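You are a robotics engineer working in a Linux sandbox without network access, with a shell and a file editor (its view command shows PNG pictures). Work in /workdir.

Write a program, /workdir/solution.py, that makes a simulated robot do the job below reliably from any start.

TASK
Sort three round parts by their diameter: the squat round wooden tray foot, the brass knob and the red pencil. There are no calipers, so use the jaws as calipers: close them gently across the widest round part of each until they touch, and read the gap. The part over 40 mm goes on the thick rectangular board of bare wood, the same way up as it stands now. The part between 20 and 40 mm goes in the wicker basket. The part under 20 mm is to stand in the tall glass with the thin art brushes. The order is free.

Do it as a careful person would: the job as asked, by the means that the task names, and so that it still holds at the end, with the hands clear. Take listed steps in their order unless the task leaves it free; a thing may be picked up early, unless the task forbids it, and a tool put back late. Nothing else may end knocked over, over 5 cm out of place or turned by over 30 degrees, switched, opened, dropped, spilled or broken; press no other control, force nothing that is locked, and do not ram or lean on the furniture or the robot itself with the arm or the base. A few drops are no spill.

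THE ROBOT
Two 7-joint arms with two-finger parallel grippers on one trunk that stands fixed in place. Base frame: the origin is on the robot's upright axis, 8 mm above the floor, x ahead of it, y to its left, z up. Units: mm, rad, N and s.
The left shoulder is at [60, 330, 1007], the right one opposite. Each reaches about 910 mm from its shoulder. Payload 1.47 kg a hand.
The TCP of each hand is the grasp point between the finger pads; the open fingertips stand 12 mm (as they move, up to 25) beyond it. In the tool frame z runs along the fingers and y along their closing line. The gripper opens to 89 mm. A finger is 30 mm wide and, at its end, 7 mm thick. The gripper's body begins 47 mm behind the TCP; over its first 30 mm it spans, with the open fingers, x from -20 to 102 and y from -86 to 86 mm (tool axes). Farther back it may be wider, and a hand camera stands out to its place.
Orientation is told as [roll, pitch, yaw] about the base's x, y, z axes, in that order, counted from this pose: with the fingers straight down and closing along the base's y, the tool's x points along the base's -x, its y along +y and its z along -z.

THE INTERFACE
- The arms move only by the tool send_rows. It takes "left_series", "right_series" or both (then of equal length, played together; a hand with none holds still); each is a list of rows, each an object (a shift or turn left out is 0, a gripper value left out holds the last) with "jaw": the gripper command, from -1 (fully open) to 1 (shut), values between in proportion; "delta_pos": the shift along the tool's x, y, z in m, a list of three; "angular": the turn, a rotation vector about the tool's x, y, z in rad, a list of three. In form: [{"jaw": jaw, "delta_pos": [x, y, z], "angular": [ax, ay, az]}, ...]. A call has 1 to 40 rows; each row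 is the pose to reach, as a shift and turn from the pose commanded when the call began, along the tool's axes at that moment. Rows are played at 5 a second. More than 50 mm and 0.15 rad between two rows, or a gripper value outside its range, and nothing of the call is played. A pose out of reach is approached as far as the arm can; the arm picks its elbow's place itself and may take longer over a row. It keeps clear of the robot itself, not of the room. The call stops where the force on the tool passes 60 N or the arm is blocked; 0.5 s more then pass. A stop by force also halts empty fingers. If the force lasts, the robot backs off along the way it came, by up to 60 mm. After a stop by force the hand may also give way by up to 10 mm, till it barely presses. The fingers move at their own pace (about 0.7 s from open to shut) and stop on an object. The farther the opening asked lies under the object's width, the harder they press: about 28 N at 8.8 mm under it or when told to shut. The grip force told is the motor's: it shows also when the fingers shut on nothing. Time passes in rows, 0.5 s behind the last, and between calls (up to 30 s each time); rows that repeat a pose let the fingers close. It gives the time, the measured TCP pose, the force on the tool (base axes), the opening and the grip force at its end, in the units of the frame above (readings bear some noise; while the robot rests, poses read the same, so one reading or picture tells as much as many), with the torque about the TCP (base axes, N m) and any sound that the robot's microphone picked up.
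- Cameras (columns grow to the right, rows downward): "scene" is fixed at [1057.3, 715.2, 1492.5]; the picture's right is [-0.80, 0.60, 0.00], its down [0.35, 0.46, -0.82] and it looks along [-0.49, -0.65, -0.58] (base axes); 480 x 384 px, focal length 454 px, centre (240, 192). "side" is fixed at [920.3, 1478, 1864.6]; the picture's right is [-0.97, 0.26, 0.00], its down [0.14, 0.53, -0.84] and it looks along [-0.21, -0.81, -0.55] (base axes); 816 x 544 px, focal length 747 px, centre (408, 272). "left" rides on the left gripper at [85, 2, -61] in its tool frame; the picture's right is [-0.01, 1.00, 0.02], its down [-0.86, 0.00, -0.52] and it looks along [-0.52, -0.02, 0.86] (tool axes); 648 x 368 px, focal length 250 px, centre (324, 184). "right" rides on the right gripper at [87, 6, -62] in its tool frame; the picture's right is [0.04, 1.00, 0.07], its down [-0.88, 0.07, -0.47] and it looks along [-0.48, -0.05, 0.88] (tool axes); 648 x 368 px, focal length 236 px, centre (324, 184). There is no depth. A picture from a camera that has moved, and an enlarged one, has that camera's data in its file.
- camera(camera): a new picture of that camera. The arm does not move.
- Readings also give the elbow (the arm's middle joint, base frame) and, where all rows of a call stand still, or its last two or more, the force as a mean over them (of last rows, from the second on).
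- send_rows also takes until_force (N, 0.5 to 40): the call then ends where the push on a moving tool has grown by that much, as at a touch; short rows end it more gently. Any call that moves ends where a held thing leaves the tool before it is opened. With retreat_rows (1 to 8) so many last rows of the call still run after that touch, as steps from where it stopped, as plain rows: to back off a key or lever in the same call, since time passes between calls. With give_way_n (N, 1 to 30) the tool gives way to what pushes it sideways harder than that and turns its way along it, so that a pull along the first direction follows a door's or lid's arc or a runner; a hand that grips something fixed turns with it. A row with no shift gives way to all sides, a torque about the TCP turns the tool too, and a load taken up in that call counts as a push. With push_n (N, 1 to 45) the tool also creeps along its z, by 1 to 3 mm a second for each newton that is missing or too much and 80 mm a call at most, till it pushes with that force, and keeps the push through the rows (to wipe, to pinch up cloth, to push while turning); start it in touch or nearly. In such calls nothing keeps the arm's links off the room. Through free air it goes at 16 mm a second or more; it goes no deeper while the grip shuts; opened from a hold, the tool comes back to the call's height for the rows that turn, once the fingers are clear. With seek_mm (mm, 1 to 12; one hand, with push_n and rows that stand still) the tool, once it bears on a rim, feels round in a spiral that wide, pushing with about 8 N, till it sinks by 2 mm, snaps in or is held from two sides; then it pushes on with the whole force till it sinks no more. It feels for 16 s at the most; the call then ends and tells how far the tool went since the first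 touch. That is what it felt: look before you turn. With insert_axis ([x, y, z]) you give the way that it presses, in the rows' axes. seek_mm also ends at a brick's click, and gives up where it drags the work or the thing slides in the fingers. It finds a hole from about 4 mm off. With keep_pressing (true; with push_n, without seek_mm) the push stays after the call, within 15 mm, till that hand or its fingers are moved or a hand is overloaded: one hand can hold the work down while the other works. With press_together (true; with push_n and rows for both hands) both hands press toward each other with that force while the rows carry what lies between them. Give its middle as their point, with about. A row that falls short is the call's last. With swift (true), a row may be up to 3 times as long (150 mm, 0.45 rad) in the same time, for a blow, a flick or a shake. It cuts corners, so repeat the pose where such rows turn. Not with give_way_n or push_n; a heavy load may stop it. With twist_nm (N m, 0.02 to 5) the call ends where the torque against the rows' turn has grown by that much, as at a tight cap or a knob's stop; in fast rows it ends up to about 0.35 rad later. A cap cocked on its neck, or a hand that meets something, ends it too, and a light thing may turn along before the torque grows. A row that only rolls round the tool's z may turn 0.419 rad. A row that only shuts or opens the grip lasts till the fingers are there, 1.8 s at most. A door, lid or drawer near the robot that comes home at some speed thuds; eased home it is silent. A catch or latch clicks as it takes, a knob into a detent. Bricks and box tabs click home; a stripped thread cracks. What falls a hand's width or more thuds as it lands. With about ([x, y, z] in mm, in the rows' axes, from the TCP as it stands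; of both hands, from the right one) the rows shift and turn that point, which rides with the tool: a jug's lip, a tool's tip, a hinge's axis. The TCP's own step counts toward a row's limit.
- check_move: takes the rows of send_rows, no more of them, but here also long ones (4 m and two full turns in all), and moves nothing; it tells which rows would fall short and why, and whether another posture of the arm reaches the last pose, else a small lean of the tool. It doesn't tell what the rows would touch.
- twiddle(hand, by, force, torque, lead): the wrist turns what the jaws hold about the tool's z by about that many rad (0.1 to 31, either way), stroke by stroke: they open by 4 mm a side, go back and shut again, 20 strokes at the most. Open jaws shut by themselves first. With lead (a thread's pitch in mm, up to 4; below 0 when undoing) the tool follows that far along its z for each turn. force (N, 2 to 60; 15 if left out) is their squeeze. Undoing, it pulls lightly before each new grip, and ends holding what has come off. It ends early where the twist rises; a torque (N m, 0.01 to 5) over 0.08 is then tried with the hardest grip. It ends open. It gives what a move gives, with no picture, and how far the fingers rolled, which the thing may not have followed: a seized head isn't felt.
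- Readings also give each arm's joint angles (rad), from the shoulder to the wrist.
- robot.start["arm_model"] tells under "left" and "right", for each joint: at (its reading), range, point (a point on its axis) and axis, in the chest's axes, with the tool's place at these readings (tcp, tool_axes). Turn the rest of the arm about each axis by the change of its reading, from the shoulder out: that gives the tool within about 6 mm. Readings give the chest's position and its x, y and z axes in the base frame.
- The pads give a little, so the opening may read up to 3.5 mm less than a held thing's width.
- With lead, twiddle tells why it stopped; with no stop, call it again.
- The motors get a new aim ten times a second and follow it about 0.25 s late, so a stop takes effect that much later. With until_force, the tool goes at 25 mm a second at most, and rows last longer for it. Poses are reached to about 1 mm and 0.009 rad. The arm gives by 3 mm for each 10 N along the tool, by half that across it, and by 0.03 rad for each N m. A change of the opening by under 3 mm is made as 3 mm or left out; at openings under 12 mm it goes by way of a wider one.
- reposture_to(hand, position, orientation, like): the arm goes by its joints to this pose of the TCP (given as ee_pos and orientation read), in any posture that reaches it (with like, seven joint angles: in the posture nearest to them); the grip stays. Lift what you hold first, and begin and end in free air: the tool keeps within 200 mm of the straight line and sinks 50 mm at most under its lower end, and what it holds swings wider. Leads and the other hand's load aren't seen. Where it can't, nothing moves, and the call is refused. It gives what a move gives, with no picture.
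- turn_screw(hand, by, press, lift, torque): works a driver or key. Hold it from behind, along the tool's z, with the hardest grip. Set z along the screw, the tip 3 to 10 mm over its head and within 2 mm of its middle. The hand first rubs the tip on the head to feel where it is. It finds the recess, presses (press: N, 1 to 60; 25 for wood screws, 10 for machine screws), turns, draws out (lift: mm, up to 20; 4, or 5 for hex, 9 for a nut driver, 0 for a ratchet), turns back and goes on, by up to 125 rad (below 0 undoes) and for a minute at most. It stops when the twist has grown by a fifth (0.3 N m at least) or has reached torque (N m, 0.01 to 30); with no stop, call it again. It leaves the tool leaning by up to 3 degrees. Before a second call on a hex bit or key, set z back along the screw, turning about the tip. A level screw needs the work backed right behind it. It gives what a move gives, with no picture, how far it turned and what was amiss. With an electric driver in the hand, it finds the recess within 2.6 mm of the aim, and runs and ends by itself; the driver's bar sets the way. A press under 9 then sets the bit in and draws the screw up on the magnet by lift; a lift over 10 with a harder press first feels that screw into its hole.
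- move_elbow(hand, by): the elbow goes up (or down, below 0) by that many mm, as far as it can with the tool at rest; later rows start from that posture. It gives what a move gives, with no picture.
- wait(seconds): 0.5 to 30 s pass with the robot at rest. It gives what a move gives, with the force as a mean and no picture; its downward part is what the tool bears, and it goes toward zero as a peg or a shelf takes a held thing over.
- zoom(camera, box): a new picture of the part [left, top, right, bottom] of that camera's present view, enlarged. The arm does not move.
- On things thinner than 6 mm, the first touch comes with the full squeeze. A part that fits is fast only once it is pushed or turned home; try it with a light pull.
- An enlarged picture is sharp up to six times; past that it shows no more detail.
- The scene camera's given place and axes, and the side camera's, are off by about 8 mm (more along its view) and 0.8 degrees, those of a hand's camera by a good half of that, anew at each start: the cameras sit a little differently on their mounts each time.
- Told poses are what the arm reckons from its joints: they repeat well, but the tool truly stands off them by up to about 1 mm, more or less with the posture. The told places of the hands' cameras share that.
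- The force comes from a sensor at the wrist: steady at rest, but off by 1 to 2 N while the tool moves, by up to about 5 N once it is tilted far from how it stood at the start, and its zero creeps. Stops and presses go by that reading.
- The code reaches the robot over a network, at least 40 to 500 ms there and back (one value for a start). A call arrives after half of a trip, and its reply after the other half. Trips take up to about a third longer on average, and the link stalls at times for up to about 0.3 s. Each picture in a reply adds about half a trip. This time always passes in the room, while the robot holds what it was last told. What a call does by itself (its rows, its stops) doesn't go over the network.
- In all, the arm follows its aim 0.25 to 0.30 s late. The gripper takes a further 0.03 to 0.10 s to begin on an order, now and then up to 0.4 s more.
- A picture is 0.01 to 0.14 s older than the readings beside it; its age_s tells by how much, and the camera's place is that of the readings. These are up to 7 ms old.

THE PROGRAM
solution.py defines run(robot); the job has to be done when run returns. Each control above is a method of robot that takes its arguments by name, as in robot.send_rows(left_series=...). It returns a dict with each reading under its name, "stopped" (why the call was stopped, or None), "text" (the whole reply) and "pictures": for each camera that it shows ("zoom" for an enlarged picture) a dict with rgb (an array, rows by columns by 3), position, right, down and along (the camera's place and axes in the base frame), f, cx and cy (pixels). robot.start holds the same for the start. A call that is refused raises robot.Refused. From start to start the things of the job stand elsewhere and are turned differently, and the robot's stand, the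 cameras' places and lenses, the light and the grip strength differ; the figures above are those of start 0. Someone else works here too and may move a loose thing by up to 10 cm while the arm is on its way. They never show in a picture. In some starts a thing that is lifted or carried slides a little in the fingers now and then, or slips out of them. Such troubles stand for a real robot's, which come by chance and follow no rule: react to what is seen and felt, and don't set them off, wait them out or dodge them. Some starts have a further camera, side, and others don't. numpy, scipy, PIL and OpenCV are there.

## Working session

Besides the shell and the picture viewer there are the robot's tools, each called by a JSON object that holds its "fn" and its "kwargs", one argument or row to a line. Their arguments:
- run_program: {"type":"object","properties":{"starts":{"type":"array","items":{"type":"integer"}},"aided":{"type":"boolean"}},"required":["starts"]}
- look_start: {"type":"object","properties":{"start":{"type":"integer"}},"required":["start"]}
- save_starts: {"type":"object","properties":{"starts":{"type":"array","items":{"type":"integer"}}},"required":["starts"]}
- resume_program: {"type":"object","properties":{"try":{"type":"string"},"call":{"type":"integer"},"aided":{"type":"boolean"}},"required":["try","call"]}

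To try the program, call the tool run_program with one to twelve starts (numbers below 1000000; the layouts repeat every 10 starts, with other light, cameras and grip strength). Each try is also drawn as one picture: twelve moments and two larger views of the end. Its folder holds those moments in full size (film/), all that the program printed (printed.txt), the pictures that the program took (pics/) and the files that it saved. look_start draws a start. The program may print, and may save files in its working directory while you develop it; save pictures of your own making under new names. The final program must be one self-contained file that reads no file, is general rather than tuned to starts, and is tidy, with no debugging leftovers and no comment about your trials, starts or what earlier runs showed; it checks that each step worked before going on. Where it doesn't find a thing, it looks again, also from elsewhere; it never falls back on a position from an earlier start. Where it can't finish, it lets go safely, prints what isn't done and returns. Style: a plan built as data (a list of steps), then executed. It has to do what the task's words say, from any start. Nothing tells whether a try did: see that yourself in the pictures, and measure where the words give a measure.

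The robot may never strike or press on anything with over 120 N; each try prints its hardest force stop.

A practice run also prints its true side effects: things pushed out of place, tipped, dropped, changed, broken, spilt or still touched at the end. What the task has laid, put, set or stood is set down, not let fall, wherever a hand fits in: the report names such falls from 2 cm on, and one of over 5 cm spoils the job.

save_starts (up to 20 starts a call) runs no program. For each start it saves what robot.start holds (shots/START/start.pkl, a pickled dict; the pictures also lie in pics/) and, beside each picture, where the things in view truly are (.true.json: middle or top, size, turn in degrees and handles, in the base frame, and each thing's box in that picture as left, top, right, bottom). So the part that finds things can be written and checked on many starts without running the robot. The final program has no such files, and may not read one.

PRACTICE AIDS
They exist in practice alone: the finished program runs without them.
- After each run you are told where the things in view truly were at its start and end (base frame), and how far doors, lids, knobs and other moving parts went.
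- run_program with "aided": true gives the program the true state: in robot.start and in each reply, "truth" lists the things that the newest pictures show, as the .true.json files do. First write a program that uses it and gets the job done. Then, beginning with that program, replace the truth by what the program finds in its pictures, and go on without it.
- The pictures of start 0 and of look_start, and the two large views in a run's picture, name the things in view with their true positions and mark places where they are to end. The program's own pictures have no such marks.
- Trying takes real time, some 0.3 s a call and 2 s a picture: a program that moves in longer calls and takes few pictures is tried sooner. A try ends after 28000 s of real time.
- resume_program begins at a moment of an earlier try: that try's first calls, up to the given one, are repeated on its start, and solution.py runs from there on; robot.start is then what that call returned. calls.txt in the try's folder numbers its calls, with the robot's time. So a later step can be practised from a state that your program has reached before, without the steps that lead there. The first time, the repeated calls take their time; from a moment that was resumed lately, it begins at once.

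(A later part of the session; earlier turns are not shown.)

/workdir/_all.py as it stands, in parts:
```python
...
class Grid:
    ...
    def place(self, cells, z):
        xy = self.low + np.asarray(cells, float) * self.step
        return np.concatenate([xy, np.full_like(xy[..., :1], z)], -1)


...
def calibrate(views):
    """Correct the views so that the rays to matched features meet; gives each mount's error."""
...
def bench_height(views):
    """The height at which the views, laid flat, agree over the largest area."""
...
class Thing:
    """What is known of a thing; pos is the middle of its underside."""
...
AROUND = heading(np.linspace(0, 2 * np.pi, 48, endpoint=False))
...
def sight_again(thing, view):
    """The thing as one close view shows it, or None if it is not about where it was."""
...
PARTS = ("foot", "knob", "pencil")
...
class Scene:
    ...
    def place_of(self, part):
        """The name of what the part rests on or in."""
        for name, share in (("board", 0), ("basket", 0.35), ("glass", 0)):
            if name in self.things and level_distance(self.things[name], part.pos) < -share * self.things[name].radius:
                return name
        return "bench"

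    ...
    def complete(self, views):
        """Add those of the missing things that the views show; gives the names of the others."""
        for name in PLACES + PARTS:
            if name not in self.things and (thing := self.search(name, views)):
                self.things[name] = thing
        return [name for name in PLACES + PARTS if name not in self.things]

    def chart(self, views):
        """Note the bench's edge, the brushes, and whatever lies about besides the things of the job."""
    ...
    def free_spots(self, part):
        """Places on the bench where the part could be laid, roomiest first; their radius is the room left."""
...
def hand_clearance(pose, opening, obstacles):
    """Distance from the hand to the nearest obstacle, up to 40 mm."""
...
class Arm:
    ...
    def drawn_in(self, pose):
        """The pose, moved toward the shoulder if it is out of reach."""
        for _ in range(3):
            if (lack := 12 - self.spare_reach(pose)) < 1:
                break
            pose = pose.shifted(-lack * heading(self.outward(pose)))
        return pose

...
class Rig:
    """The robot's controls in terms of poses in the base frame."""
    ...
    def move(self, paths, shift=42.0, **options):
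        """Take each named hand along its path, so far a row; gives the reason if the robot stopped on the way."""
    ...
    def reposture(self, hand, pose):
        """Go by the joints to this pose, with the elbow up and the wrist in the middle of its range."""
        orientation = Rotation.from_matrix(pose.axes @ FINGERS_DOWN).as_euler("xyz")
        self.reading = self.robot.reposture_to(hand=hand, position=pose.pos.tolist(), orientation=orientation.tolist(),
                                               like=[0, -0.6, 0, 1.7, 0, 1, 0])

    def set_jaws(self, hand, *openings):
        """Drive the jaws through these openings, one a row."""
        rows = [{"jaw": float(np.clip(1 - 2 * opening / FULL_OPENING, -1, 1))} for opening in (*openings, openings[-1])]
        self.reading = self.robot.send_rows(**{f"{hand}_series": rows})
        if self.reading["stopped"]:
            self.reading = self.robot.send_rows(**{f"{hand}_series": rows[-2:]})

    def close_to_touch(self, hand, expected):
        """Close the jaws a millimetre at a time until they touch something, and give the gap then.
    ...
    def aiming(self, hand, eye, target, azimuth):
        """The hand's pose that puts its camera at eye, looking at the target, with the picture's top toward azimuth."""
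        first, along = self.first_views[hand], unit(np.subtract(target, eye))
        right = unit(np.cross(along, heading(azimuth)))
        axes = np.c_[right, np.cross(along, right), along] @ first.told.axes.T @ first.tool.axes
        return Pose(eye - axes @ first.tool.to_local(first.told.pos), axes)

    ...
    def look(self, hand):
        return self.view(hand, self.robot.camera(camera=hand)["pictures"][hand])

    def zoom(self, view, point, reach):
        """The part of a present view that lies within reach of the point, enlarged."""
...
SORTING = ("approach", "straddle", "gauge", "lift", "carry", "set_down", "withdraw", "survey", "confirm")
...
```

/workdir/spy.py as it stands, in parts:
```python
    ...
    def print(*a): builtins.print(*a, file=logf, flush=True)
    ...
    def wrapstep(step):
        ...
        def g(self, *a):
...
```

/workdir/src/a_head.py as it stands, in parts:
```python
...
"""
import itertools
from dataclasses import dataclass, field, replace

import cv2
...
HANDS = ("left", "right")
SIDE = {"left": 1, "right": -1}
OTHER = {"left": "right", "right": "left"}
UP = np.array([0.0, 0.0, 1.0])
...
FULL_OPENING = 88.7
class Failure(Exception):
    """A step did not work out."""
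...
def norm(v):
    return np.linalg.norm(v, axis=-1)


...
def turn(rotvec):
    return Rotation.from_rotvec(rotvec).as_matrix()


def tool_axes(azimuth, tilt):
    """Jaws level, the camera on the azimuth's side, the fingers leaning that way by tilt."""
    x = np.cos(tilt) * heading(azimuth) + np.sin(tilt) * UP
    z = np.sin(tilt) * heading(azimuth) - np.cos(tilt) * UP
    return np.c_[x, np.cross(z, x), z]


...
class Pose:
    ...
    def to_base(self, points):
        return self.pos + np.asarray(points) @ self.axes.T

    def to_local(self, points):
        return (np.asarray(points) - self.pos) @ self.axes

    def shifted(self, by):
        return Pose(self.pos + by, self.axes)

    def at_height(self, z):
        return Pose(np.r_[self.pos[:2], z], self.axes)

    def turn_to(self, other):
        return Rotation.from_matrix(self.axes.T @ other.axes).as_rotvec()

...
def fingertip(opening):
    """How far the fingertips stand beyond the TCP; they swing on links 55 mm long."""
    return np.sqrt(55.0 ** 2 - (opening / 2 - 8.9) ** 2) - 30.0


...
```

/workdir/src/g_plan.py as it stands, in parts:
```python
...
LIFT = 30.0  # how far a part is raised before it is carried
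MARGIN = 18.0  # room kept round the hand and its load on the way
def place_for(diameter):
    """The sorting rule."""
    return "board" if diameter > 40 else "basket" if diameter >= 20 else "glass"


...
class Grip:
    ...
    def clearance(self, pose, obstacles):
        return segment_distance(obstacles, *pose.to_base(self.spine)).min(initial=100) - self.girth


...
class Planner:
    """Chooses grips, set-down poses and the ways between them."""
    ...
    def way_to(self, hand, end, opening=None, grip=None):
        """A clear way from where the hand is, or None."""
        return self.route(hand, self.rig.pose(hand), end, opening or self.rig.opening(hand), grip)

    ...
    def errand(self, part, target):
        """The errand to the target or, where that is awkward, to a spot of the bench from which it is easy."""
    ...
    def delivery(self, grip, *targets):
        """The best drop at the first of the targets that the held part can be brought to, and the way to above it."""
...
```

```bash
cd /workdir && cat src/g_plan.py
```

```text
# ---------------------------------------------------------------- planning grips and ways

HOVER = 80.0  # how far above a grip the hand takes its last look
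LIFT = 30.0  # how far a part is raised before it is carried
MARGIN = 18.0  # room kept round the hand and its load on the way


def place_for(diameter):
    """The sorting rule."""
    return "board" if diameter > 40 else "basket" if diameter >= 20 else "glass"


@dataclass
class Grip:
    """A way to take a part, with the hand's pose once the jaws are shut on it."""
    hand: str
    part: Thing
    pose: Pose
    tilt: float
    opening: float  # of the jaws as they come down
    gap: float  # between the fingertips and what the part rests on
    spine: np.ndarray  # in the tool frame: the far and the near end of a level line through the part
    cost: float

    @property
    def girth(self):
        """How far the part stands out from its spine."""
        return self.part.height / 2

    def clearance(self, pose, obstacles):
        return segment_distance(obstacles, *pose.to_base(self.spine)).min(initial=100) - self.girth


@dataclass
class Drop:
    """A way to set a part down: the hand's pose as the part lands, and from how far above it comes."""
    pose: Pose
    rise: float
    cost: float
    short: float = 0.0  # by how much the hand has to stop above that pose

    @property
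    def above(self):
        return self.pose.shifted(self.rise * UP)


@dataclass
class Errand:
    """A grip, the way to just above it, and the place that the part can be brought to with it."""
    grip: Grip
    way: list
    target: Thing
    cost: float


def shortfall(value, wanted):
    """A cost that grows from 0, at the wanted value, to 1 at none."""
    return max(0.0, 1 - value / wanted) ** 2


def twist_cost(twist):
    return 0.03 * twist ** 2 + 1.5 * shortfall(np.pi - abs(twist), 0.7)


def cheapest_first(options):
    return sorted(options, key=lambda option: option.cost)


def pinch_pose(spot, floor, axes, width, inset):
    """The pose with the pads' lowest corner at the floor height and the spot so far inside their lower side."""
    depth = (spot[2] - floor - inset * abs(axes[2, 0])) / axes[2, 2]
    return Pose(spot - axes @ (np.sign(axes[2, 0]) * (inset - 16), 0, fingertip(width) + depth), axes)


def round_grips(hand, part):
    """Level jaws across the widest part, from all sides; leaning the hand adds reach or keeps it off tall things."""
    widest, centre, width = part.top - 0.55 * part.radius * UP, (part.pos + part.top) / 2, 2 * part.radius
    for tilt, azimuth in itertools.product(np.radians([-24, -12, 0, 12, 22, 32, 42, 55]), np.radians(np.arange(0, 360, 15))):
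        pose = pinch_pose(widest, part.pos[2] + 2, tool_axes(azimuth, tilt), width, max(16 - 12 * abs(tilt), 8.5))
        half = max(part.radius - part.height / 2, 1) * heading(azimuth)
        yield Grip(hand, part, pose, tilt, width + 18, 2, pose.to_local([centre + half, centre - half]), 1.5 * tilt ** 2)


def pencil_grips(hand, part):
    """At an end, the hand leaning along the pencil, to hang it into the glass; in the middle, only to shift it."""
    centre = part.pos + part.radius * UP
    for sense, margin in ((1, 0.1 * part.length), (-1, POINT_SHARE * part.length + 8)):
        half = sense * part.length / 2 * part.axis
        end = centre - half + margin * unit(half)
        for spot, degrees in ((end, 25), (end, 35), (end, 43), (end, 50), (centre, 15), (centre, 40)):
            tilt = np.radians(degrees)
            pose = pinch_pose(spot, part.pos[2], tool_axes(bearing(half), tilt), 8, 2.5)
            yield Grip(hand, part, pose, tilt, 26.0, 0, pose.to_local([centre + half, centre - half]),
                       0.15 * (sense < 0) + 2 * (tilt - 0.7) ** 2)


def level_drops(arm, grip, target, obstacles):
    """Set the part down as it stood: near the middle of the board or basket, or on a spot of the bench."""
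    middle = floor_of(target) + grip.girth * UP
    nearer = unit((arm.shoulder - middle) * [1, 1, 0])
    azimuths = target.yaw + np.radians(np.arange(0, 360, 180 if grip.part.length else 15))
    for off, azimuth in itertools.product((0, 20), azimuths):
        axes = tool_axes(azimuth, grip.tilt)
        pose = Pose(middle + off * nearer - axes @ grip.spine.mean(0), axes)
        drop = Drop(pose, 130 if target.name == "basket" else 25, off / 100)
        reach = min(arm.spare_reach(pose), arm.spare_reach(drop.above))
        if reach > 8 and (room := arm.clearance(pose, grip.opening, obstacles)) > 8:
            drop.cost += (shortfall(room, 30) + shortfall(reach, 60)
                          + 0.05 * abs(arm.twist(pose) - arm.twist(grip.pose)) + twist_cost(arm.twist(pose)))
            yield drop


def glass_drops(arm, grip, glass, obstacles):
    """Stand the pencil upright in the free half of the glass, with the hand clear of the rim and the brushes."""
    near, floor = obstacles[level_distance(glass, obstacles) < 40], floor_of(glass)
    spots = np.vstack([ring(floor, radius, 5) for radius in (0, 4, 8, 12)])
    rooms = norm((spots[:, None] - near)[..., :2]).min(1) - grip.part.radius
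    near = near[near[:, 2] > glass.top[2] - 25]
    for azimuth in np.radians(np.arange(-180, 180, 10)):
        axes = tool_axes(azimuth, grip.tilt - np.pi / 2)
        best = np.argmax(np.minimum(rooms, 13) + 0.5 * (spots - floor) @ axes[:, 2])
        drop = Drop(Pose(spots[best] - axes @ grip.spine[0], axes), glass.top[2] + 30 - floor[2], 0)
        reach = min(arm.spare_reach(drop.pose), arm.spare_reach(drop.above))
        if reach < 8 or rooms[best] < 3 or drop.pose.pos[2] < glass.top[2]:
            continue
        for short in (0, 6, 11, 16):
            room = hand_clearance(drop.pose.shifted(short * UP), 16, near)
            if room > 2:
                yield replace(drop, short=short, cost=3 * shortfall(room, 10) + 0.5 * (short / 15) ** 2 + shortfall(reach, 50)
                              + twist_cost(arm.twist(drop.pose))
                              + 0.08 * abs(arm.twist(drop.pose) - arm.twist(grip.pose)))


class Planner:
    """Chooses grips, set-down poses and the ways between them."""

    def __init__(self, rig, scene):
        self.rig, self.scene = rig, scene

    def grips(self, part):
        """The possible grips of either hand on the part, best first."""
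        solids, options = self.scene.obstacles(part.name, "clutter"), []
        solids = solids[(solids[:, 2] > part.pos[2] + 3) & (norm(solids - part.pos) < 450)]
        for hand, arm in self.rig.arms.items():
            for grip in (pencil_grips if part.length else round_grips)(hand, part):
                poses = (grip.pose, grip.pose.shifted(HOVER * UP))
                reach = min(map(arm.spare_reach, poses))
                if reach > 8 and (room := min(arm.clearance(pose, grip.opening, solids) for pose in poses)) > 3:
                    grip.cost += (3 * shortfall(room, 25) + shortfall(reach, 50) + twist_cost(arm.twist(grip.pose))
                                  + 2 * shortfall(hand_clearance(grip.pose, grip.opening, self.scene.clutter), 12))
                    options.append(grip)
        return cheapest_first(options)

    def drops(self, grip, target):
        """The possible ways to set the gripped part down there, best first."""
        obstacles = self.scene.obstacles(grip.part.name, "clutter", *{target.name} & {"board"})
        options = glass_drops if target.name == "glass" else level_drops
        return cheapest_first(options(self.rig.arms[grip.hand], grip, target, obstacles))

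    def pairings(self, part, target):
        """Cost, grip and drop of the likely ways to bring the part there, best first."""
        options, hopeless = [], set()
        for grip in self.grips(part):
            if len(options) > 45 and grip.cost > min(option[0] for option in options):
                break
            if (grip.hand, grip.tilt) not in hopeless:
                drops = self.drops(grip, target)
                options += [(grip.cost + drop.cost, grip, drop) for drop in drops[:12:4]]
                if not drops and not part.length:
                    hopeless.add((grip.hand, grip.tilt))
        return sorted(options, key=lambda option: option[0])

    def risk(self, poses, grip):
        """Long ways cost more, and so do those from which a part would fall far, off the bench or onto other things."""
        total, obstacles = 0.005 * len(poses), self.scene.obstacles(grip and grip.part.name)[::3, :2]
        for spine in (pose.to_base(grip.spine) for pose in poses if grip):
            scatter = 15 + 0.35 * (spine[:, 2].mean() - self.scene.z)
            edge, other = self.scene.inset(spine.mean(0)), segment_distance(obstacles, *spine[:, :2]).min()
            total += scatter / 5000 + 0.1 * shortfall(edge, 2 * scatter) + 0.02 * shortfall(other, 2 * scatter)
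        return total

    def route(self, hand, start, end, opening, grip=None):
        """The least risky clear way between two poses, or None: high up for an empty hand, low with a load."""
        arm, z = self.rig.arms[hand], self.scene.z
        obstacles = self.scene.obstacles(grip and grip.part.name)

        def room(pose):
            load = [grip.clearance(pose, obstacles), pose.to_base(grip.spine)[:, 2].min() - grip.girth - z] if grip else []
            return min([arm.clearance(pose, opening, obstacles), *load])

        ends = [(pose.pos, room(pose)) for pose in (start, end)]

        def clear(pose, share=1.0):
            wanted = min(share * MARGIN, *(min(free, 0.6 * free) - 1 + 0.04 * norm(pose.pos - pos) for pos, free in ends))
            return room(pose) >= wanted

        def lowest(pose):
            levels = z + (60 if grip else 310) + np.array([0, 20, 45, 80, 120, 170, 230, 300, 370, 440])
            return next((level for level in levels if clear(arm.drawn_in(pose.at_height(level)))), levels[-1])

        def arches(detour):
            """Over the obstacles with ramps, and over them all at one height."""
            stations = arm.swing(start, end, detour)
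            needs = ndimage.maximum_filter1d([start.pos[2], *map(lowest, stations[1:-1]), end.pos[2]], 3)
            index = np.arange(len(needs))
            ramps = (needs - 45 * abs(index - index[:, None])).max(1)
            ramps = np.minimum(np.maximum.accumulate(ramps), np.maximum.accumulate(ramps[::-1])[::-1])
            for heights in (ramps, np.full_like(needs, needs.max())):
                path = [pose.at_height(height) for pose, height in zip(stations, heights)] + [end]
                yield [*map(arm.drawn_in, densify(start, path, 32, 0.21)[:-1]), end]

        paths = [path for detour in (0, 50, -50, 110, -110, 170, -170)[:7 if grip else 3] for path in arches(detour)]
        return next((path for path in sorted(paths, key=lambda path: self.risk(path, grip))
                     if all(clear(pose, 0.7) for pose in densify(start, path, 17))), None)

    def way_to(self, hand, end, opening=None, grip=None):
        """A clear way from where the hand is, or None."""
        return self.route(hand, self.rig.pose(hand), end, opening or self.rig.opening(hand), grip)

    def direct(self, part, target):
        """The best errand that brings the part there in one go, or None."""
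        errands = []
        for cost, grip, drop in self.pairings(part, target)[:45]:
            if len(errands) == 3 or any(errand.cost < cost for errand in errands):
                break
            if any(errand.grip.hand == grip.hand and norm(errand.grip.pose.turn_to(grip.pose)) < 0.6 for errand in errands):
                continue
            onward = self.route(grip.hand, grip.pose.shifted(LIFT * UP), drop.above, 2 * part.radius, grip)
            way = onward and self.way_to(grip.hand, grip.pose.shifted(HOVER * UP), grip.opening)
            if way and self.rig.reaches(grip.hand, [*way, grip.pose], [*onward, drop.pose]):
                errands.append(Errand(grip, way, target, cost + 0.5 * self.risk(onward, grip)))
        return min(errands, key=lambda errand: errand.cost, default=None)

    def errand(self, part, target):
        """The errand to the target or, where that is awkward, to a spot of the bench from which it is easy."""
        direct = self.direct(part, target)
        limit = direct.cost - 1.5 if direct else np.inf
        stops = []
        for spot in self.scene.free_spots(part) if limit > 1.5 else ():
            onward = self.pairings(replace(part, pos=spot.pos, yaw=spot.yaw), target)
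            stops += [(cost + shortfall(spot.radius, 70), spot) for cost, _, _ in onward[:1]]
        for cost, spot in sorted(stops, key=lambda stop: stop[0])[:6]:
            relay = cost < limit and self.direct(part, spot)
            if relay and cost + relay.cost < limit:
                return relay
        if not direct:
            raise Failure(f"no hand has a clear way to bring the {part.name} to the {target.name}")
        return direct

    def delivery(self, grip, *targets):
        """The best drop at the first of the targets that the held part can be brought to, and the way to above it."""
        for target in targets:
            options = []
            for drop in self.drops(grip, target)[:30]:
                if len(options) < 3 and all(norm(drop.pose.turn_to(other.pose)) > 0.45 for other, _ in options):
                    way = self.way_to(grip.hand, drop.above, grip=grip)
                    if way and self.rig.reaches(grip.hand, [*way, drop.pose]):
                        options.append((drop, way))
            if options:
                return min(options, key=lambda option: option[0].cost + 0.5 * self.risk(option[1], grip))
        raise Failure(f"there is no clear way to set the {grip.part.name} down")
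```

```bash
cd /workdir && cat src/h_job.py; cat spy.py; cat mk.py; cat dev.py
```

```text
# ---------------------------------------------------------------- the job

# Viewpoints: for each hand the camera's place, the spot on the bench that it looks at, and its azimuth.
USUAL_TOUR = [
    {"left": ((430, 220, 1260), (680, 150), 0), "right": ((430, -200, 1260), (680, -150), 0)},
    {"left": ((620, 400, 1250), (650, 250), 0.3), "right": ((600, -90, 1270), (640, -60), 0.6)},
    {"left": ((720, 220, 1270), (680, 200), 0), "right": ((720, -220, 1270), (680, -200), 0)},
    {"left": ((600, 70, 1270), (640, 60), -0.6), "right": ((620, -420, 1250), (650, -280), -0.3)},
]
SECOND_TOUR = [
    {"left": ((520, 260, 1230), (600, 220), 0), "right": ((520, -260, 1230), (600, -220), 0)},
    {"left": ((700, 520, 1240), (720, 440), 0.3), "right": ((730, -40, 1230), (730, 20), 0.5)},
    {"left": ((800, 300, 1230), (780, 260), 0), "right": ((800, -300, 1230), (780, -260), 0)},
    {"left": ((730, 40, 1230), (730, -20), -0.5), "right": ((700, -520, 1240), (720, -440), -0.3)},
]
SORTING = ("approach", "straddle", "gauge", "lift", "carry", "set_down", "withdraw", "survey", "confirm")
TRIES_PER_PART = 7


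def rest_pose(hand, aside=520.0):
    return Pose(np.array([440.0, SIDE[hand] * aside, 1200.0]), tool_axes(0, 0.52))


class Job:
    """The steps of the job. Each checks its own outcome and raises Failure if that is amiss."""

    def __init__(self, robot):
        self.rig, self.scene = Rig(robot), Scene()
        self.planner = Planner(self.rig, self.scene)
        self.calibrated = False
        self.diameters = {}
        self.errand = self.drop = None

    @property
    def grip(self):
        return self.errand.grip

    @property
    def hand(self):
        return self.grip.hand

    def is_sorted(self, name):
        part = self.scene.things.get(name)
        return bool(part) and name in self.diameters and self.scene.place_of(part) == place_for(self.diameters[name])

    def holding(self):
        return bool(self.errand) and self.rig.holds(self.hand, 2 * self.grip.part.radius)

    def seen(self, name):
        if name not in self.scene.things:
            raise Failure(f"the {name} is nowhere to be seen")
        return self.scene.things[name]

    def travel(self, hand, way, shift=40.0, **options):
        if way is None:
            raise Failure(f"the {hand} hand has no clear way")
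        if stop := self.rig.move({hand: way}, shift, **options):
            raise Failure(stop)
        if norm(self.rig.pose(hand).pos - way[-1].pos) > 8 or norm(self.rig.pose(hand).turn_to(way[-1])) > 0.05:
            raise Failure(f"the {hand} hand did not get to its pose")

    def tour(self, stops):
        views = []
        for stop in stops:
            poses = {hand: [self.rig.aiming(hand, eye, (*spot, self.scene.z), azimuth)]
                     for hand, (eye, spot, azimuth) in stop.items()}
            if stopped := self.rig.move(poses):
                raise Failure(stopped)
            views += [self.rig.look(hand) for hand in HANDS]
        return views

    def prepare(self, _):
        for hand in HANDS:
            self.rig.reposture(hand, rest_pose(hand, 300.0))

    def survey(self, _):
        """Find everything afresh; what is missing is looked for again from other places."""
        views = self.tour(USUAL_TOUR)
        if not self.calibrated:
            self.rig.mounts = calibrate(views + list(self.rig.first_views.values()))
            self.scene.z, self.calibrated = bench_height(views), True
        self.scene.things = {}
        if self.scene.complete(views):
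            more = self.tour(SECOND_TOUR)
            if self.scene.complete(more):
                self.scene.complete(views + more)
        self.scene.chart(views)
        self.rig.move({hand: [rest_pose(hand)] for hand in HANDS})

    def approach(self, name):
        """Bring the hand that suits the part's likely place to just above the part."""
        part = self.seen(name)
        self.errand = self.planner.errand(part, self.seen(place_for(self.diameters.get(name, 2 * part.radius))))
        self.travel(self.hand, self.errand.way)

    def straddle(self, name):
        """Look once more, then lower the open jaws round the part until the fingertips feel what it rests on."""
        grip = self.grip
        part = sight_again(grip.part, self.rig.look(self.hand))
        if not part:
            raise Failure(f"the {name} is no longer where it was")
        spin = turn((part.yaw - grip.part.yaw) * UP)
        grip.pose = Pose(part.pos + spin @ (grip.pose.pos - grip.part.pos), spin @ grip.pose.axes)
        self.rig.set_jaws(self.hand, grip.opening)
        leeway = grip.gap + (fingertip(2 * part.radius) - fingertip(grip.opening)) * np.cos(grip.tilt)
        touching = grip.pose.shifted(-leeway * UP)
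        self.travel(self.hand, [touching.shifted(up * UP) for up in (45, 7)], 5, until_force=4)
        if not self.rig.move({self.hand: [touching.shifted(-9 * UP)]}, 0.7, until_force=2.5):
            raise Failure(f"nothing was felt under the {name}")
        if leeway > 0.5:
            self.travel(self.hand, [self.rig.pose(self.hand).shifted(leeway * UP)])

    def gauge(self, name):
        """Use the jaws as calipers; the reading decides where the part goes."""
        looks = 2 * self.grip.part.radius
        gap = self.rig.close_to_touch(self.hand, self.diameters.get(name, looks))
        if name in self.diameters:
            return
        if abs(gap - looks) > 2 + 0.15 * looks:
            raise Failure(f"at {gap:.1f} mm the jaws are not across the widest part of the {name}")
        self.diameters[name] = gap
        print(f"The {name} gauges {gap:.1f} mm, so it goes to the {place_for(gap)}.")
        if self.errand.target.name != "bench":
            self.errand.target = self.seen(place_for(gap))

    def lift(self, name):
        self.rig.set_jaws(self.hand, 0)
        self.travel(self.hand, [self.rig.pose(self.hand).shifted(LIFT * UP)], 10)
        if not self.holding():
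            raise Failure(f"the {name} did not come up with the hand")

    def carry(self, name):
        """Bring the part to above its place, and see that this is still there."""
        target = self.errand.target
        self.drop, way = self.planner.delivery(self.grip, target)
        self.travel(self.hand, way, 25)
        if target.name == "glass":
            self.line_up()
        elif target.name != "bench" and not sight_again(target, self.rig.look(self.hand)):
            raise Failure(f"the {target.name} is no longer where it was")
        if not self.holding():
            raise Failure(f"the {name} is no longer in the hand")

    def line_up(self):
        """With the free hand's camera, check the glass and how the pencil hangs, and correct for a slide."""
        watcher, glass = OTHER[self.hand], self.errand.target
        eye = rest_pose(watcher).to_base((85, 0, -60))
        self.travel(watcher, [self.rig.aiming(watcher, eye, glass.top, -0.6 * SIDE[watcher])])
        self.rig.zoom(self.rig.look(watcher), glass.top + 70 * UP, 150)
        self.rig.look(self.hand)

    def set_down(self, name):
        """Lower the part until it lands, or as far as the hand fits, and let go."""
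        drop = self.drop
        self.travel(self.hand, [drop.pose.shifted(max(drop.short, 18) * UP)], 4, until_force=3)
        landed = self.rig.move({self.hand: [drop.pose.shifted((drop.short or -9) * UP)]}, 0.9, until_force=2)
        if not landed and not drop.short:
            raise Failure(f"the {name} did not land")
        self.release()

    def release(self):
        self.rig.set_jaws(self.hand, self.rig.opening(self.hand) + 9)

    def withdraw(self, _):
        """Take the hand up and back to its resting place; a part still in it is first set down on the bench."""
        if not self.errand:
            return
        if self.holding():
            self.put_aside()
        hand, pose = self.hand, self.rig.pose(self.hand)
        self.errand = None
        self.rig.move({hand: [self.rig.arms[hand].drawn_in(pose.shifted(35 * UP))]}, 8)
        self.travel(hand, self.planner.way_to(hand, rest_pose(hand)))
        self.rig.set_jaws(hand, FULL_OPENING)

    def put_aside(self):
        pose = self.rig.pose(self.hand)
        if pose.pos[2] > self.grip.pose.pos[2] + 8:
            spots = sorted(self.scene.free_spots(self.grip.part), key=lambda spot: norm(spot.pos - pose.pos))
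            self.drop, way = self.planner.delivery(self.grip, *spots)
            self.travel(self.hand, way, 25)
            self.set_down(self.grip.part.name)
        else:
            self.release()

    def confirm(self, name):
        place = self.scene.place_of(self.seen(name))
        if not self.is_sorted(name):
            raise Failure(f"the {name} is at the {place} and still has to be moved")
        print(f"The {name} is in its place, the {place}.")


def run(robot):
    job = Job(robot)
    tries = dict.fromkeys((None, *PARTS), 1)
    plan = [("prepare", None), ("survey", None)] + [(step, name) for name in PARTS for step in SORTING]
    while plan:
        step, name = plan.pop(0)
        try:
            getattr(job, step)(name)
        except (Failure, robot.Refused) as trouble:
            print(f"Trouble at step '{step}': {trouble}")
            tries[name] += 1
            plan = [entry for entry in plan if entry[1] != name]
            if tries[name] <= 3:
                plan = [(step, name) for step in (SORTING if step == "confirm" else SORTING[-3:])] + plan
    left = [name for name in PARTS if not job.is_sorted(name)]
    print(f"Not done: sorting the {' and the '.join(left)}." if left else "All three parts are sorted.")


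_run = run
INJECT = __INJECT__


def run(robot):
    import pickle, traceback, builtins, zlib, time
    np.set_printoptions(precision=1, suppress=True, linewidth=200)
    shots = []
    logf = open('log.txt', 'w')
    def print(*a): builtins.print(*a, file=logf, flush=True)
    def both(*a):
        print(*a)
        s = " ".join(map(str, a))
        if not s.startswith("The "): builtins.print(s.replace("Trouble at step ", "").split("; the comm")[0])
    globals()['print'] = both; globals()['dbg'] = print
    rng = np.random.default_rng(zlib.crc32(robot.start["pictures"]["scene"]["rgb"].tobytes()))
    _init = View.__init__

    def init(self, picture, hand, tool, opening, mount=np.zeros(6)):
        _init(self, picture, hand, tool, opening, mount)
        shots.append(dict(picture=dict(picture), hand=hand, tool=(tool.pos, tool.axes), opening=opening, mount=mount, truth=Spy.truth, call=Spy.n, step=Spy.step))
        print("    view", len(shots) - 1, hand)
    View.__init__ = init

    def wrapstep(step):
        f = getattr(Job, step)
        def g(self, *a):
            Spy.step = (step, *a); Spy.job = self; t0 = time.process_time()
            print("STEP", step, *a)
            try:
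                return f(self, *a)
            finally:
                if step == "survey":
                    print("  cpu %.0f z %.0f" % (time.process_time() - t0, self.scene.z), *["\n  %s %s r%.1f h%.1f L%.0f y%.0f s%.2f" % (n, t.pos, t.radius, t.height, t.length, np.degrees(t.yaw), t.score) for n, t in self.scene.things.items()])
                    Spy.scenes.append((len(shots), self.scene.z, {n: vars(t).copy() for n, t in self.scene.things.items()}))
                if step == "approach" and self.errand:
                    print("  cpu %.0f" % (time.process_time() - t0), self.hand, self.errand.target.name, "cost %.2f tilt %.0f" % (self.errand.cost, np.degrees(self.grip.tilt)))
                if step == "lift" and self.errand:
                    Spy.grips.append((len(shots), self.grip.spine.copy(), self.grip.tilt, vars(self.grip.part).copy()))
        setattr(Job, step, g)
    for step in set(SORTING): wrapstep(step)

    class Spy:
        n = 0
        truth = step = job = None
        texts, scenes, grips, done = [], [], [], set()
        start, Refused = robot.start, robot.Refused

        def __getattr__(self, name):
            def call(**k):
                Spy.n += 1
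                key = Spy.job and Spy.job.errand and Spy.job.hand + "_series"
                if name == "send_rows" and Spy.step and Spy.step[0] == "carry" and Spy.step[1] in INJECT and Spy.step[1] not in Spy.done and len(k.get(key, [])) > 6:
                    Spy.done.add(Spy.step[1])
                    rows = k[key]; at = int(rng.uniform(0.25, 1) * (len(rows) - 2)); rows = [dict(r) for r in rows[:at + 3]]
                    rows[at]["jaw"] = 1 - 2 * (Spy.job.rig.opening(Spy.job.hand) + 8) / 88.7
                    robot.send_rows(**{key: rows}); Spy.n += 1
                    r = dict(robot.send_rows(**{key: [{"jaw": 1}] * 2}), stopped="INJECTED slip: the held thing left the tool")
                else:
                    r = getattr(robot, name)(**k)
                if name == "check_move":
                    if "every row" not in r["text"]: print("   ", Spy.n, "check", r["text"][:300])
                elif name in ("camera", "zoom"):
                    Spy.truth = r.get("truth")
                else:
                    for h in HANDS:
                        if h + "_series" in k or k.get("hand") == h or name == "wait":
                            print("   ", Spy.n, name[:4], h[0], len(k.get(h + "_series", [])), "t%.0f" % r["time"], np.array(r[h + "_ee_pos"]), "F", np.array(r[h + "_ft_force"]), "w", r[h + "_width"], "g", r[h + "_gripper_force"], "q", np.array(r[h + "_joint angles"]), r["stopped"] or "", *[l for l in r["text"].splitlines() if "sound" in l or "heard" in l])
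                    Spy.texts.append((Spy.n, r["text"]))
                return r
            return call
    try:
        _run(Spy())
    except Exception:
        both(traceback.format_exc()[-500:])
    pickle.dump(dict(shots=shots, texts=Spy.texts, start=robot.start, scenes=Spy.scenes, grips=Spy.grips), open("shots.pkl", "wb"))
import glob,sys
s=''.join(open(f).read() for f in sorted(glob.glob('/workdir/src/*.py')))
if 'final' not in sys.argv:
    s+=open('/workdir/spy.py').read().replace('__INJECT__',repr(sys.argv[1:]))
open('/workdir/solution.py','w').write(s); compile(s,'s','exec'); print(s.count('\n'),'lines')
import pickle,glob,re,time,sys
def build(upto='z'):
    return ''.join(open(f).read() for f in sorted(glob.glob('/workdir/src/*.py')) if f.split('/')[-1][0]<=upto)
exec(compile(build(),'/workdir/_all.py','exec')); open('/workdir/_all.py','w').write(build())
STARTS=sorted(int(re.findall(r's(\d+)\.pkl',f)[0]) for f in glob.glob('/workdir/data/s*.pkl'))
SHORT={'wooden tray foot':'foot','sample board':'board','spare drawer knob':'knob','wicker basket':'basket','pencil':'pencil','tall glass':'glass'}
def load(s,cal=False):
    P=pickle.load(open(f'/workdir/data/s{s}.pkl','rb'))
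    V=[View(v,v['hand'],Pose(*v['pose']),88.7) for v in P['views']]
    T={SHORT[t['name']]:t for t in P['truth'] if t['name'] in SHORT}
    T['brush']=[t for t in P['truth'] if 'brush' in t['name']]
    T['z']=T['board']['foot_top_z'][0]
    T['zooms']={SHORT[k]:View(v,'left',Pose(*v['pose']),88.7) for k,v in P['zooms'].items()}
    T['start']=P['start']
    if cal:
        m,z=pickle.load(open(f'/workdir/data/cal{s}.pkl','rb'))
        for v in V+list(T['zooms'].values()): v.correct(m[v.hand])
        T['zest']=z
    return V,T
def tile(ims,cols,name='/workdir/v/a.png',scale=1):
    ims=[np.dstack([i]*3) if i.ndim==2 else i for i in ims]
    h=max(i.shape[0] for i in ims); w=max(i.shape[1] for i in ims)
    ims=[cv2.copyMakeBorder(np.ascontiguousarray(np.clip(i,0,255).astype('u1')),0,h-i.shape[0]+2,0,w-i.shape[1]+2,0) for i in ims]
    ims+=[ims[0]*0]*(-len(ims)%cols)
    M=np.vstack([np.hstack(ims[i:i+cols]) for i in range(0,len(ims),cols)])
    cv2.imwrite(name,cv2.resize(M,None,fx=scale,fy=scale,interpolation=cv2.INTER_AREA)[...,::-1])
def col(t): return np.exp(t)-16
np.set_printoptions(precision=2,suppress=True,linewidth=200)
def rundir(r): return sorted(glob.glob('/workdir/runs/%03d_*'%int(r)))[0] if str(r).isdigit() else sorted(glob.glob('/workdir/runs/*_start%s'%r[1:]))[-1]
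def shots(r):
    P=pickle.load(open(rundir(r)+'/shots.pkl','rb')); S=P['shots']; last={s['hand']:s['mount'] for s in S}
    V=[]
    for s in S:
        v=View(s['picture'],s['hand'],Pose(*s['tool']),s['opening'],last[s['hand']]); v.call=s['call']; v.opening=s['opening']
        tr=s['truth'] or []; tr=tr if isinstance(tr,list) else tr['things']
        v.truth={SHORT[t['name']]:t for t in tr if t['name'] in SHORT}; V.append(v)
    return V,P
dbg=lambda *a:None
```

```bash
cd /workdir && cat > src/h_job.py <<'EOF'
# ---------------------------------------------------------------- the steps of the job

# Viewpoints: for each hand the camera's place, the spot on the bench that it looks at, and its azimuth.
USUAL_TOUR = [
    {"left": ((430, 220, 1260), (680, 150), 0), "right": ((430, -200, 1260), (680, -150), 0)},
    {"left": ((620, 400, 1250), (650, 250), 0.3), "right": ((600, -90, 1270), (640, -60), 0.6)},
    {"left": ((720, 220, 1270), (680, 200), 0), "right": ((720, -220, 1270), (680, -200), 0)},
    {"left": ((600, 70, 1270), (640, 60), -0.6), "right": ((620, -420, 1250), (650, -280), -0.3)},
]
SECOND_TOUR = [
    {"left": ((520, 260, 1230), (600, 220), 0), "right": ((520, -260, 1230), (600, -220), 0)},
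    {"left": ((700, 520, 1240), (720, 440), 0.3), "right": ((730, -40, 1230), (730, 20), 0.5)},
    {"left": ((800, 300, 1230), (780, 260), 0), "right": ((800, -300, 1230), (780, -260), 0)},
    {"left": ((730, 40, 1230), (730, -20), -0.5), "right": ((700, -520, 1240), (720, -440), -0.3)},
]


def rest_pose(hand, aside=520.0):
    return Pose(np.array([440.0, SIDE[hand] * aside, 1200.0]), tool_axes(0, 0.52))


class Job:
    """The steps of the job. Each checks its own outcome and raises Failure if that is amiss."""

    def __init__(self, robot):
        self.rig, self.scene = Rig(robot), Scene()
        self.planner = Planner(self.rig, self.scene)
        self.calibrated = self.shut = False
        self.diameters = {}
        self.errand = self.drop = None

    @property
    def grip(self):
        return self.errand.grip

    @property
    def hand(self):
        return self.grip.hand

    @property
    def pose(self):
        return self.rig.pose(self.hand)

    def is_sorted(self, name):
        part = self.scene.things.get(name)
        return bool(part) and name in self.diameters and self.scene.place_of(part) == place_for(self.diameters[name])

    def holding(self):
        return self.shut and self.rig.opening(self.hand) > 2

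    def seen(self, name):
        if name not in self.scene.things:
            raise Failure(f"the {name} is nowhere to be seen")
        return self.scene.things[name]

    def travel(self, way, shift=40.0, **options):
        if stop := self.rig.move({self.hand: way}, shift, **options):
            raise Failure(stop)
        if norm(self.pose.pos - way[-1].pos) > 8 or norm(self.pose.turn_to(way[-1])) > 0.05:
            raise Failure(f"the {self.hand} hand did not get to its pose")

    def tour(self, stops):
        views = []
        for stop in stops:
            poses = {hand: [self.rig.aiming(hand, eye, (*spot, self.scene.z), azimuth)]
                     for hand, (eye, spot, azimuth) in stop.items()}
            if stopped := self.rig.move(poses):
                raise Failure(stopped)
            views += [self.rig.look(hand) for hand in HANDS]
        return views

    def survey(self, _):
        """Find everything afresh; what is missing is looked for again from other places."""
        for hand in HANDS:
            self.rig.reposture(hand, rest_pose(hand, 300.0))
        views = self.tour(USUAL_TOUR)
        if not self.calibrated:
            self.rig.mounts = calibrate(views + list(self.rig.first_views.values()))
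            self.scene.z, self.calibrated = bench_height(views), True
        self.scene.things = {}
        if set(self.scene.complete(views)) - ({"pencil"} if "pencil" in self.diameters else set()):
            more = self.tour(SECOND_TOUR)
            if self.scene.complete(more):
                self.scene.complete(views + more)
        self.scene.chart(views)
        if stop := self.rig.move({hand: [rest_pose(hand)] for hand in HANDS}):
            raise Failure(stop)

    def approach(self, name):
        """Bring the hand that suits the part's likely place to just above the part."""
        part = self.seen(name)
        self.errand = self.planner.errand(part, self.seen(place_for(self.diameters.get(name, 2 * part.radius))))
        self.rig.set_jaws(self.hand, self.grip.opening)
        self.travel(self.errand.way)

    def straddle(self, name):
        """Look once more, then lower the open jaws round the part until the fingertips feel what it rests on."""
        grip = self.grip
        part = sight_again(grip.part, self.rig.look(self.hand))
        if not part:
            raise Failure(f"the {name} is no longer where it was")
        spin = turn((part.yaw - grip.part.yaw) * UP)
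        grip.pose = Pose(part.pos + spin @ (grip.pose.pos - grip.part.pos), spin @ grip.pose.axes)
        grip.part = replace(grip.part, pos=part.pos, yaw=part.yaw)
        leeway = grip.gap + (fingertip(2 * part.radius) - fingertip(grip.opening)) * np.cos(grip.tilt)
        touching = grip.pose.shifted(-leeway * UP)
        self.travel([touching.shifted(up * UP) for up in (45, 7)], 5, until_force=4)
        if not self.rig.move({self.hand: [touching.shifted(-9 * UP)]}, 0.7, until_force=2.5):
            raise Failure(f"nothing was felt under the {name}")
        if leeway > 0.5:
            self.travel([self.pose.shifted(leeway * UP)])
        sight_again(grip.part, self.rig.look(self.hand))

    def gauge(self, name):
        """Use the jaws as calipers; the reading decides where the part goes."""
        if name in self.diameters:
            return
        looks = 2 * self.grip.part.radius
        gap = self.rig.close_to_touch(self.hand, looks)
        if abs(gap - looks) > 2 + 0.15 * looks:
            raise Failure(f"at {gap:.1f} mm the jaws are not across the widest part of the {name}")
        self.diameters[name] = gap
        print(f"The {name} gauges {gap:.1f} mm, so it goes to the {place_for(gap)}.")
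        if self.errand.target.name != "bench":
            self.errand.target = self.seen(place_for(gap))

    def lift(self, name):
        self.shut = True
        self.rig.set_jaws(self.hand, self.diameters[name] + 4.5, 0)
        self.travel([self.pose.shifted(LIFT * UP)], 10)
        if not self.holding():
            raise Failure(f"the {name} did not come up with the hand")
        self.rig.look(self.hand)

    def carry(self, name):
        """Bring the part to above its place, and see that this is still there."""
        target = self.errand.target
        drop, way = self.planner.delivery(self.grip, target)
        self.travel(way, 25)
        self.drop = drop
        if target.name == "glass":
            self.line_up()
        elif target.name != "bench" and not sight_again(target, self.rig.look(self.hand)):
            raise Failure(f"the {target.name} is no longer where it was")
        if not self.holding():
            raise Failure(f"the {name} is no longer in the hand")

    def line_up(self):
        watcher, glass = OTHER[self.hand], self.errand.target
        eye = rest_pose(watcher).to_base((85, 0, -60))
        self.rig.move({watcher: [self.rig.aiming(watcher, eye, glass.top, -0.6 * SIDE[watcher])]})
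        self.rig.zoom(self.rig.look(watcher), glass.top, 150)
        self.rig.look(self.hand)

    def set_down(self, name):
        """Lower the part until it lands, or as far as the hand fits, and let go."""
        drop = self.drop
        self.travel([drop.pose.shifted(max(drop.short, 18) * UP)], 4, until_force=3)
        landed = self.rig.move({self.hand: [drop.pose.shifted((drop.short or -9) * UP)]}, 0.9, until_force=2)
        if not landed and not drop.short:
            raise Failure(f"the {name} did not land")
        self.release()

    def release(self):
        if self.holding():
            self.rig.set_jaws(self.hand, self.rig.opening(self.hand) + 10)
        self.shut = False

    def put_aside(self, name):
        """Set a part that is still in the hand down on the nearest free spot."""
        if self.holding() and self.drop:
            above, self.drop = self.drop.above, None
            self.travel([above], 8)
        if self.holding():
            part = self.grip.part
            spots = [Thing("bench", part.pos, 0, 0, yaw=part.yaw), *self.scene.free_spots(part)]
            drop, way = self.planner.delivery(self.grip, *sorted(spots, key=lambda spot: norm(spot.pos - self.pose.pos)))
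            self.travel(way, 25)
            self.drop = drop
            self.set_down(name)

    def withdraw(self, _):
        """Take the empty hand up and back to its resting place."""
        if self.errand:
            self.rig.move({self.hand: self.planner.climb(self.hand)}, 15)
            way = self.planner.way_to(self.hand, rest_pose(self.hand))
            if not way:
                raise Failure(f"the {self.hand} hand has no clear way back")
            self.travel(way)
            self.rig.set_jaws(self.hand, FULL_OPENING)
        self.errand, self.drop, self.shut = None, None, False

    def report(self, name):
        part = self.scene.things.get(name)
        print(f"The {name} is now at the {self.scene.place_of(part)}." if part else f"The {name} is not to be seen.")

    def give_up(self, _):
        """Lower a part that is still in the hand until it touches whatever is below, and let go."""
        if self.holding() and self.rig.move({self.hand: [self.pose.at_height(self.scene.z)]}, 3, until_force=2):
            self.release()
            self.rig.move({self.hand: self.planner.climb(self.hand)}, 15)


# ---------------------------------------------------------------- the plan

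HANDLING = (Job.approach, Job.straddle, Job.gauge, Job.lift, Job.carry, Job.set_down)
CHECKING = (Job.withdraw, Job.survey, Job.report)
ROUNDS = 6


@dataclass
class Step:
    action: Callable
    part: str = None
    retries: int = 2


def execute(job, plan):
    """Run the steps in order; gives whether the job can go on.

    Trouble in handling a part ends that attempt, which leaves the part to the next round. Other steps are repeated.
    """
    while plan:
        step, *plan = plan
        try:
            step.action(job, step.part)
        except Exception as trouble:
            print(f"Trouble at step '{step.action.__name__}': {trouble}")
            if step.action in HANDLING:
                plan = [Step(Job.put_aside, step.part), *itertools.dropwhile(lambda s: s.action in HANDLING, plan)]
            elif step.retries:
                plan.insert(0, replace(step, retries=step.retries - 1))
            else:
                return False
    return True


def run(robot):
    job = Job(robot)
    plan, unsorted = [Step(Job.survey)], PARTS
    for _ in range(ROUNDS):
        plan += [Step(action, part) for part in unsorted for action in HANDLING + CHECKING]
        can_go_on = execute(job, plan)
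        plan, unsorted = [], [part for part in PARTS if not job.is_sorted(part) and (part != "pencil" or "pencil" in job.scene.things)]
        if not can_go_on or not unsorted:
            break
    execute(job, [Step(Job.give_up)])
    print(f"Not done: sorting the {' and the '.join(unsorted)}." if unsorted else "All three parts are sorted.")
EOF
python - <<'EOF'
import re
p='/workdir/src/a_head.py'; s=open(p).read()
s=s.replace("import itertools\n","import itertools\nfrom collections.abc import Callable\n"); open(p,'w').write(s)
p='/workdir/src/g_plan.py'; s=open(p).read()
s=s.replace('LIFT = 30.0  # how far a part is raised before it is carried\n','LIFT = 35.0  # how far a part is raised before it is carried\nALOFT = 310.0  # how high above the bench an empty hand travels\n')
s=s.replace('130 if target.name == "basket" else 25','130 if target.name == "basket" else LIFT')
s=s.replace('(60 if grip else 310)','(60 if grip else ALOFT)')
s=s.replace('''    def direct(self, part, target):''','''    def climb(self, hand):
        """A way up for the empty hand: first straight off what it stood round, then edging away from what is near."""
        arm, opening, obstacles = self.rig.arms[hand], self.rig.opening(hand), self.scene.obstacles(*PARTS, "clutter")
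        path = [arm.drawn_in(self.rig.pose(hand).shifted(LIFT * UP))]
        while path[-1].pos[2] < self.scene.z + ALOFT:
            steps = (arm.drawn_in(path[-1].shifted(25 * UP + aside)) for aside in (0, *6 * AROUND[::6]))
            path.append(max(steps, key=lambda step: min(arm.clearance(step, opening, obstacles), MARGIN)))
        return path

    def direct(self, part, target):''')
s=s.replace('''        for short in (0, 6, 11, 16):
            room = hand_clearance(drop.pose.shifted(short * UP), 16, near)
''','''        descent = min(hand_clearance(drop.pose.shifted(up * UP), 16, near) for up in (40, 70, 100))
        for short in (0, 6, 11, 16):
            room = min(descent, hand_clearance(drop.pose.shifted(short * UP), 16, near))
''')
s=s.replace("pose.to_local([centre + half, centre - half]), 1.5 * tilt ** 2)","pose.to_local([centre + half, centre - half]),\n                   1.5 * (tilt - 0.08) ** 2)")
open(p,'w').write(s)
p='/workdir/spy.py'; s=open(p).read()
s=s.replace("        setattr(Job, step, g)\n    for step in set(SORTING): wrapstep(step)","""        g.__name__ = step
        setattr(Job, step, g)
        return g
    for group in ("HANDLING", "CHECKING"): globals()[group] = tuple(wrapstep(f.__name__) for f in globals()[group])
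    wrapstep("put_aside"); wrapstep("give_up")""")
s=s.replace("""                return f(self, *a)
            finally:""","""                return f(self, *a)
            except Exception as e:
                if not isinstance(e, Failure): print(traceback.format_exc()); builtins.print("EXC")
                raise
            finally:""")
open(p,'w').write(s)
EOF
python mk.py; cat t6.py; cat tr.py; cat lg.sh st.sh; cat show.py; cat crop.py
```

```text
1457 lines
from dev import *
class Fake:
    def __init__(s,st): s.start=st
    def check_move(s,**k): return {'text':'every row is in reach'}
def mk(s):
    V,T=load(s,1); V=V[2:]
    rig=Rig(Fake(T['start'])); rd=dict(T['start'])
    for h in HANDS:
        P=Pose(np.array([440,SIDE[h]*520,1200.]),tool_axes(0,.52)); q=np.array([0.426, -0.688, -0.194, 2.143, -0.26, 1.173, 0.281])
        rd[h+'_ee_pos']=P.pos; rd[h+'_orientation']=Rotation.from_matrix(P.axes@FINGERS_DOWN).as_euler('xyz'); rd[h+'_joint angles']=q
    rig.reading=rd
    sc=Scene(T['z'])
    for n in FINDERS:
        t=T[n]; sc.things[n]=Thing(n,np.r_[t['centre'][:2],T['z']],t['size'][1]/2,t['size'][2],t['size'][0] if n in('pencil','board') else 0,np.radians(t['yaw']))
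    sc.chart(V)
    return rig,sc,Planner(rig,sc)
def draw(sc,paths):
    im=np.full((330,620,3),255,'u1'); px=lambda p:(int(280-p[1]/2),int((1050-p[0])/2))
    cv2.polylines(im,[np.array([px(p) for p in sc.border])],True,(0,0,0))
    for p in sc.obstacles(): cv2.circle(im,px(p),0,(120,120,120))
    for P in paths:
        for a,b in P:
            h=min(a[2],b[2])-sc.z; c=(int(min(255,h*1.3)),int(max(0,200-h)),0); cv2.line(im,px(a),px(b),c,1); cv2.circle(im,px(b),2,c)
    return im
if __name__=='__main__':
  ims=[]
  for s in range(10):
    rig,sc,pl=mk(s); PP=[]
    for n in sys.argv[1].split(','):
        t0=time.time(); p=sc.things[n]; tg=sc.things[place_for(2*p.radius)]
        try: e=pl.errand(p,tg)
        except Failure as x: print(s,n,x); continue
        g=e.grip; a=rig.arms[g.hand]; t1=time.time()-t0
        for d in pl.drops(g,e.target):
            c=pl.route(g.hand,g.pose.shifted(LIFT*UP),d.above,2*p.radius,g)
            if c: break
        PP.append([q.to_base(g.spine) for q in c])
        print(s,n,g.hand,e.target.name,'az %.0f tilt %.0f cost %.2f tw %.1f'%(np.degrees(bearing(g.pose.axes[:,0])),np.degrees(g.tilt),g.cost,a.twist(g.pose)),'| drop %.2f short %d tw %.1f'%(d.cost,d.short,a.twist(d.pose)),'hmax %.0f'%max(q.pos[2]-sc.z for q in c),'total %.2f risk %.2f'%(e.cost,pl.risk(c,g)),'%.1fs'%t1)
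        if e.target.name!='bench': sc.things[n]=replace(p,pos=floor_of(tg))
    ims.append(draw(sc,PP))
  tile(ims,3,scale=.85)
from dev import *
for r in sys.argv[1:]:
    V,P=shots(r); print('==',r); last={}; ev=[]
    for i,v in enumerate(V):
        for n,t in v.truth.items():
            c=np.array(t['centre']); loc=v.tool.to_local(c); held=norm(loc)<(110 if n=='pencil' else 35) and n in('foot','knob','pencil')
            if n in last and not held and norm(c-last[n])>4: ev.append((v.call,'v%d %s moved to %s by %s'%(i,n,c,c-last[n])))
            elif held and n+'h' in last and norm(loc-last[n+'h'])>2: ev.append((v.call,'v%d %s slid %s -> %s'%(i,n,last[n+'h'].round(),loc.round())))
            if held: last[n+'h']=loc
            last[n]=c
    for n,t in P['texts']:
        x=[l for l in t.splitlines() if not re.match(r'(time|left|right|chest)[_ :]',l) and 'changed by as much' not in l]
        if x: ev.append((n,' | '.join(x)[:260]))
    for e in sorted(ev): print('  ',*e)
d=$(ls -d /workdir/runs/*_start$1 | tail -1)
sed 's/ q \[[^]]*\]//; s/  */ /g; s/the force on the tool changed.*/TOUCH/; s/; the commanded pose.*//' $d/log.txt | awk -v a=$2 -v b=$3 '{ if ($1 ~ /^[0-9]+$/) n=$1; if (n>=a && n<=b) print }' | cut -c1-${4:-170}
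# st.sh start 'pattern' lines [occurrence]
d=$(ls -d /workdir/runs/*_start$1 | tail -1)
sed 's/ q \[[^]]*\]//; s/  */ /g; s/stopped in row \([0-9]*\) ([a-z]* hand)/r\1/; s/the force on the tool changed.*/TOUCH/; s/; the commanded pose.*//' $d/log.txt | awk -v p="$2" -v n=$3 -v o=${4:-1} '$0 ~ p && !on {c++; if (c==o) on=1} on && k++<n' | cut -c1-190
from dev import *
V,P=shots(sys.argv[1]); I=eval('np.r_[%s]'%sys.argv[2]); ims=[]
for i in I:
    im=V[i].rgb.copy(); cv2.putText(im,str(i),(5,22),0,.8,(255,255,0),2); ims.append(im)
tile(ims,int(sys.argv[3]) if len(sys.argv)>3 else 3,scale=float(sys.argv[4]) if len(sys.argv)>4 else .7)
from dev import *
def crop(v,p,mm=45,out=150):
    c=v.project(np.array(p,float)); s=mm*v.f/v.eye.to_local(p)[2]
    M=np.array([[2*s/out,0,c[0]-s],[0,2*s/out,c[1]-s]])
    return cv2.warpAffine(v.rgb,M,(out,out),flags=cv2.INTER_CUBIC|cv2.WARP_INVERSE_MAP)
```

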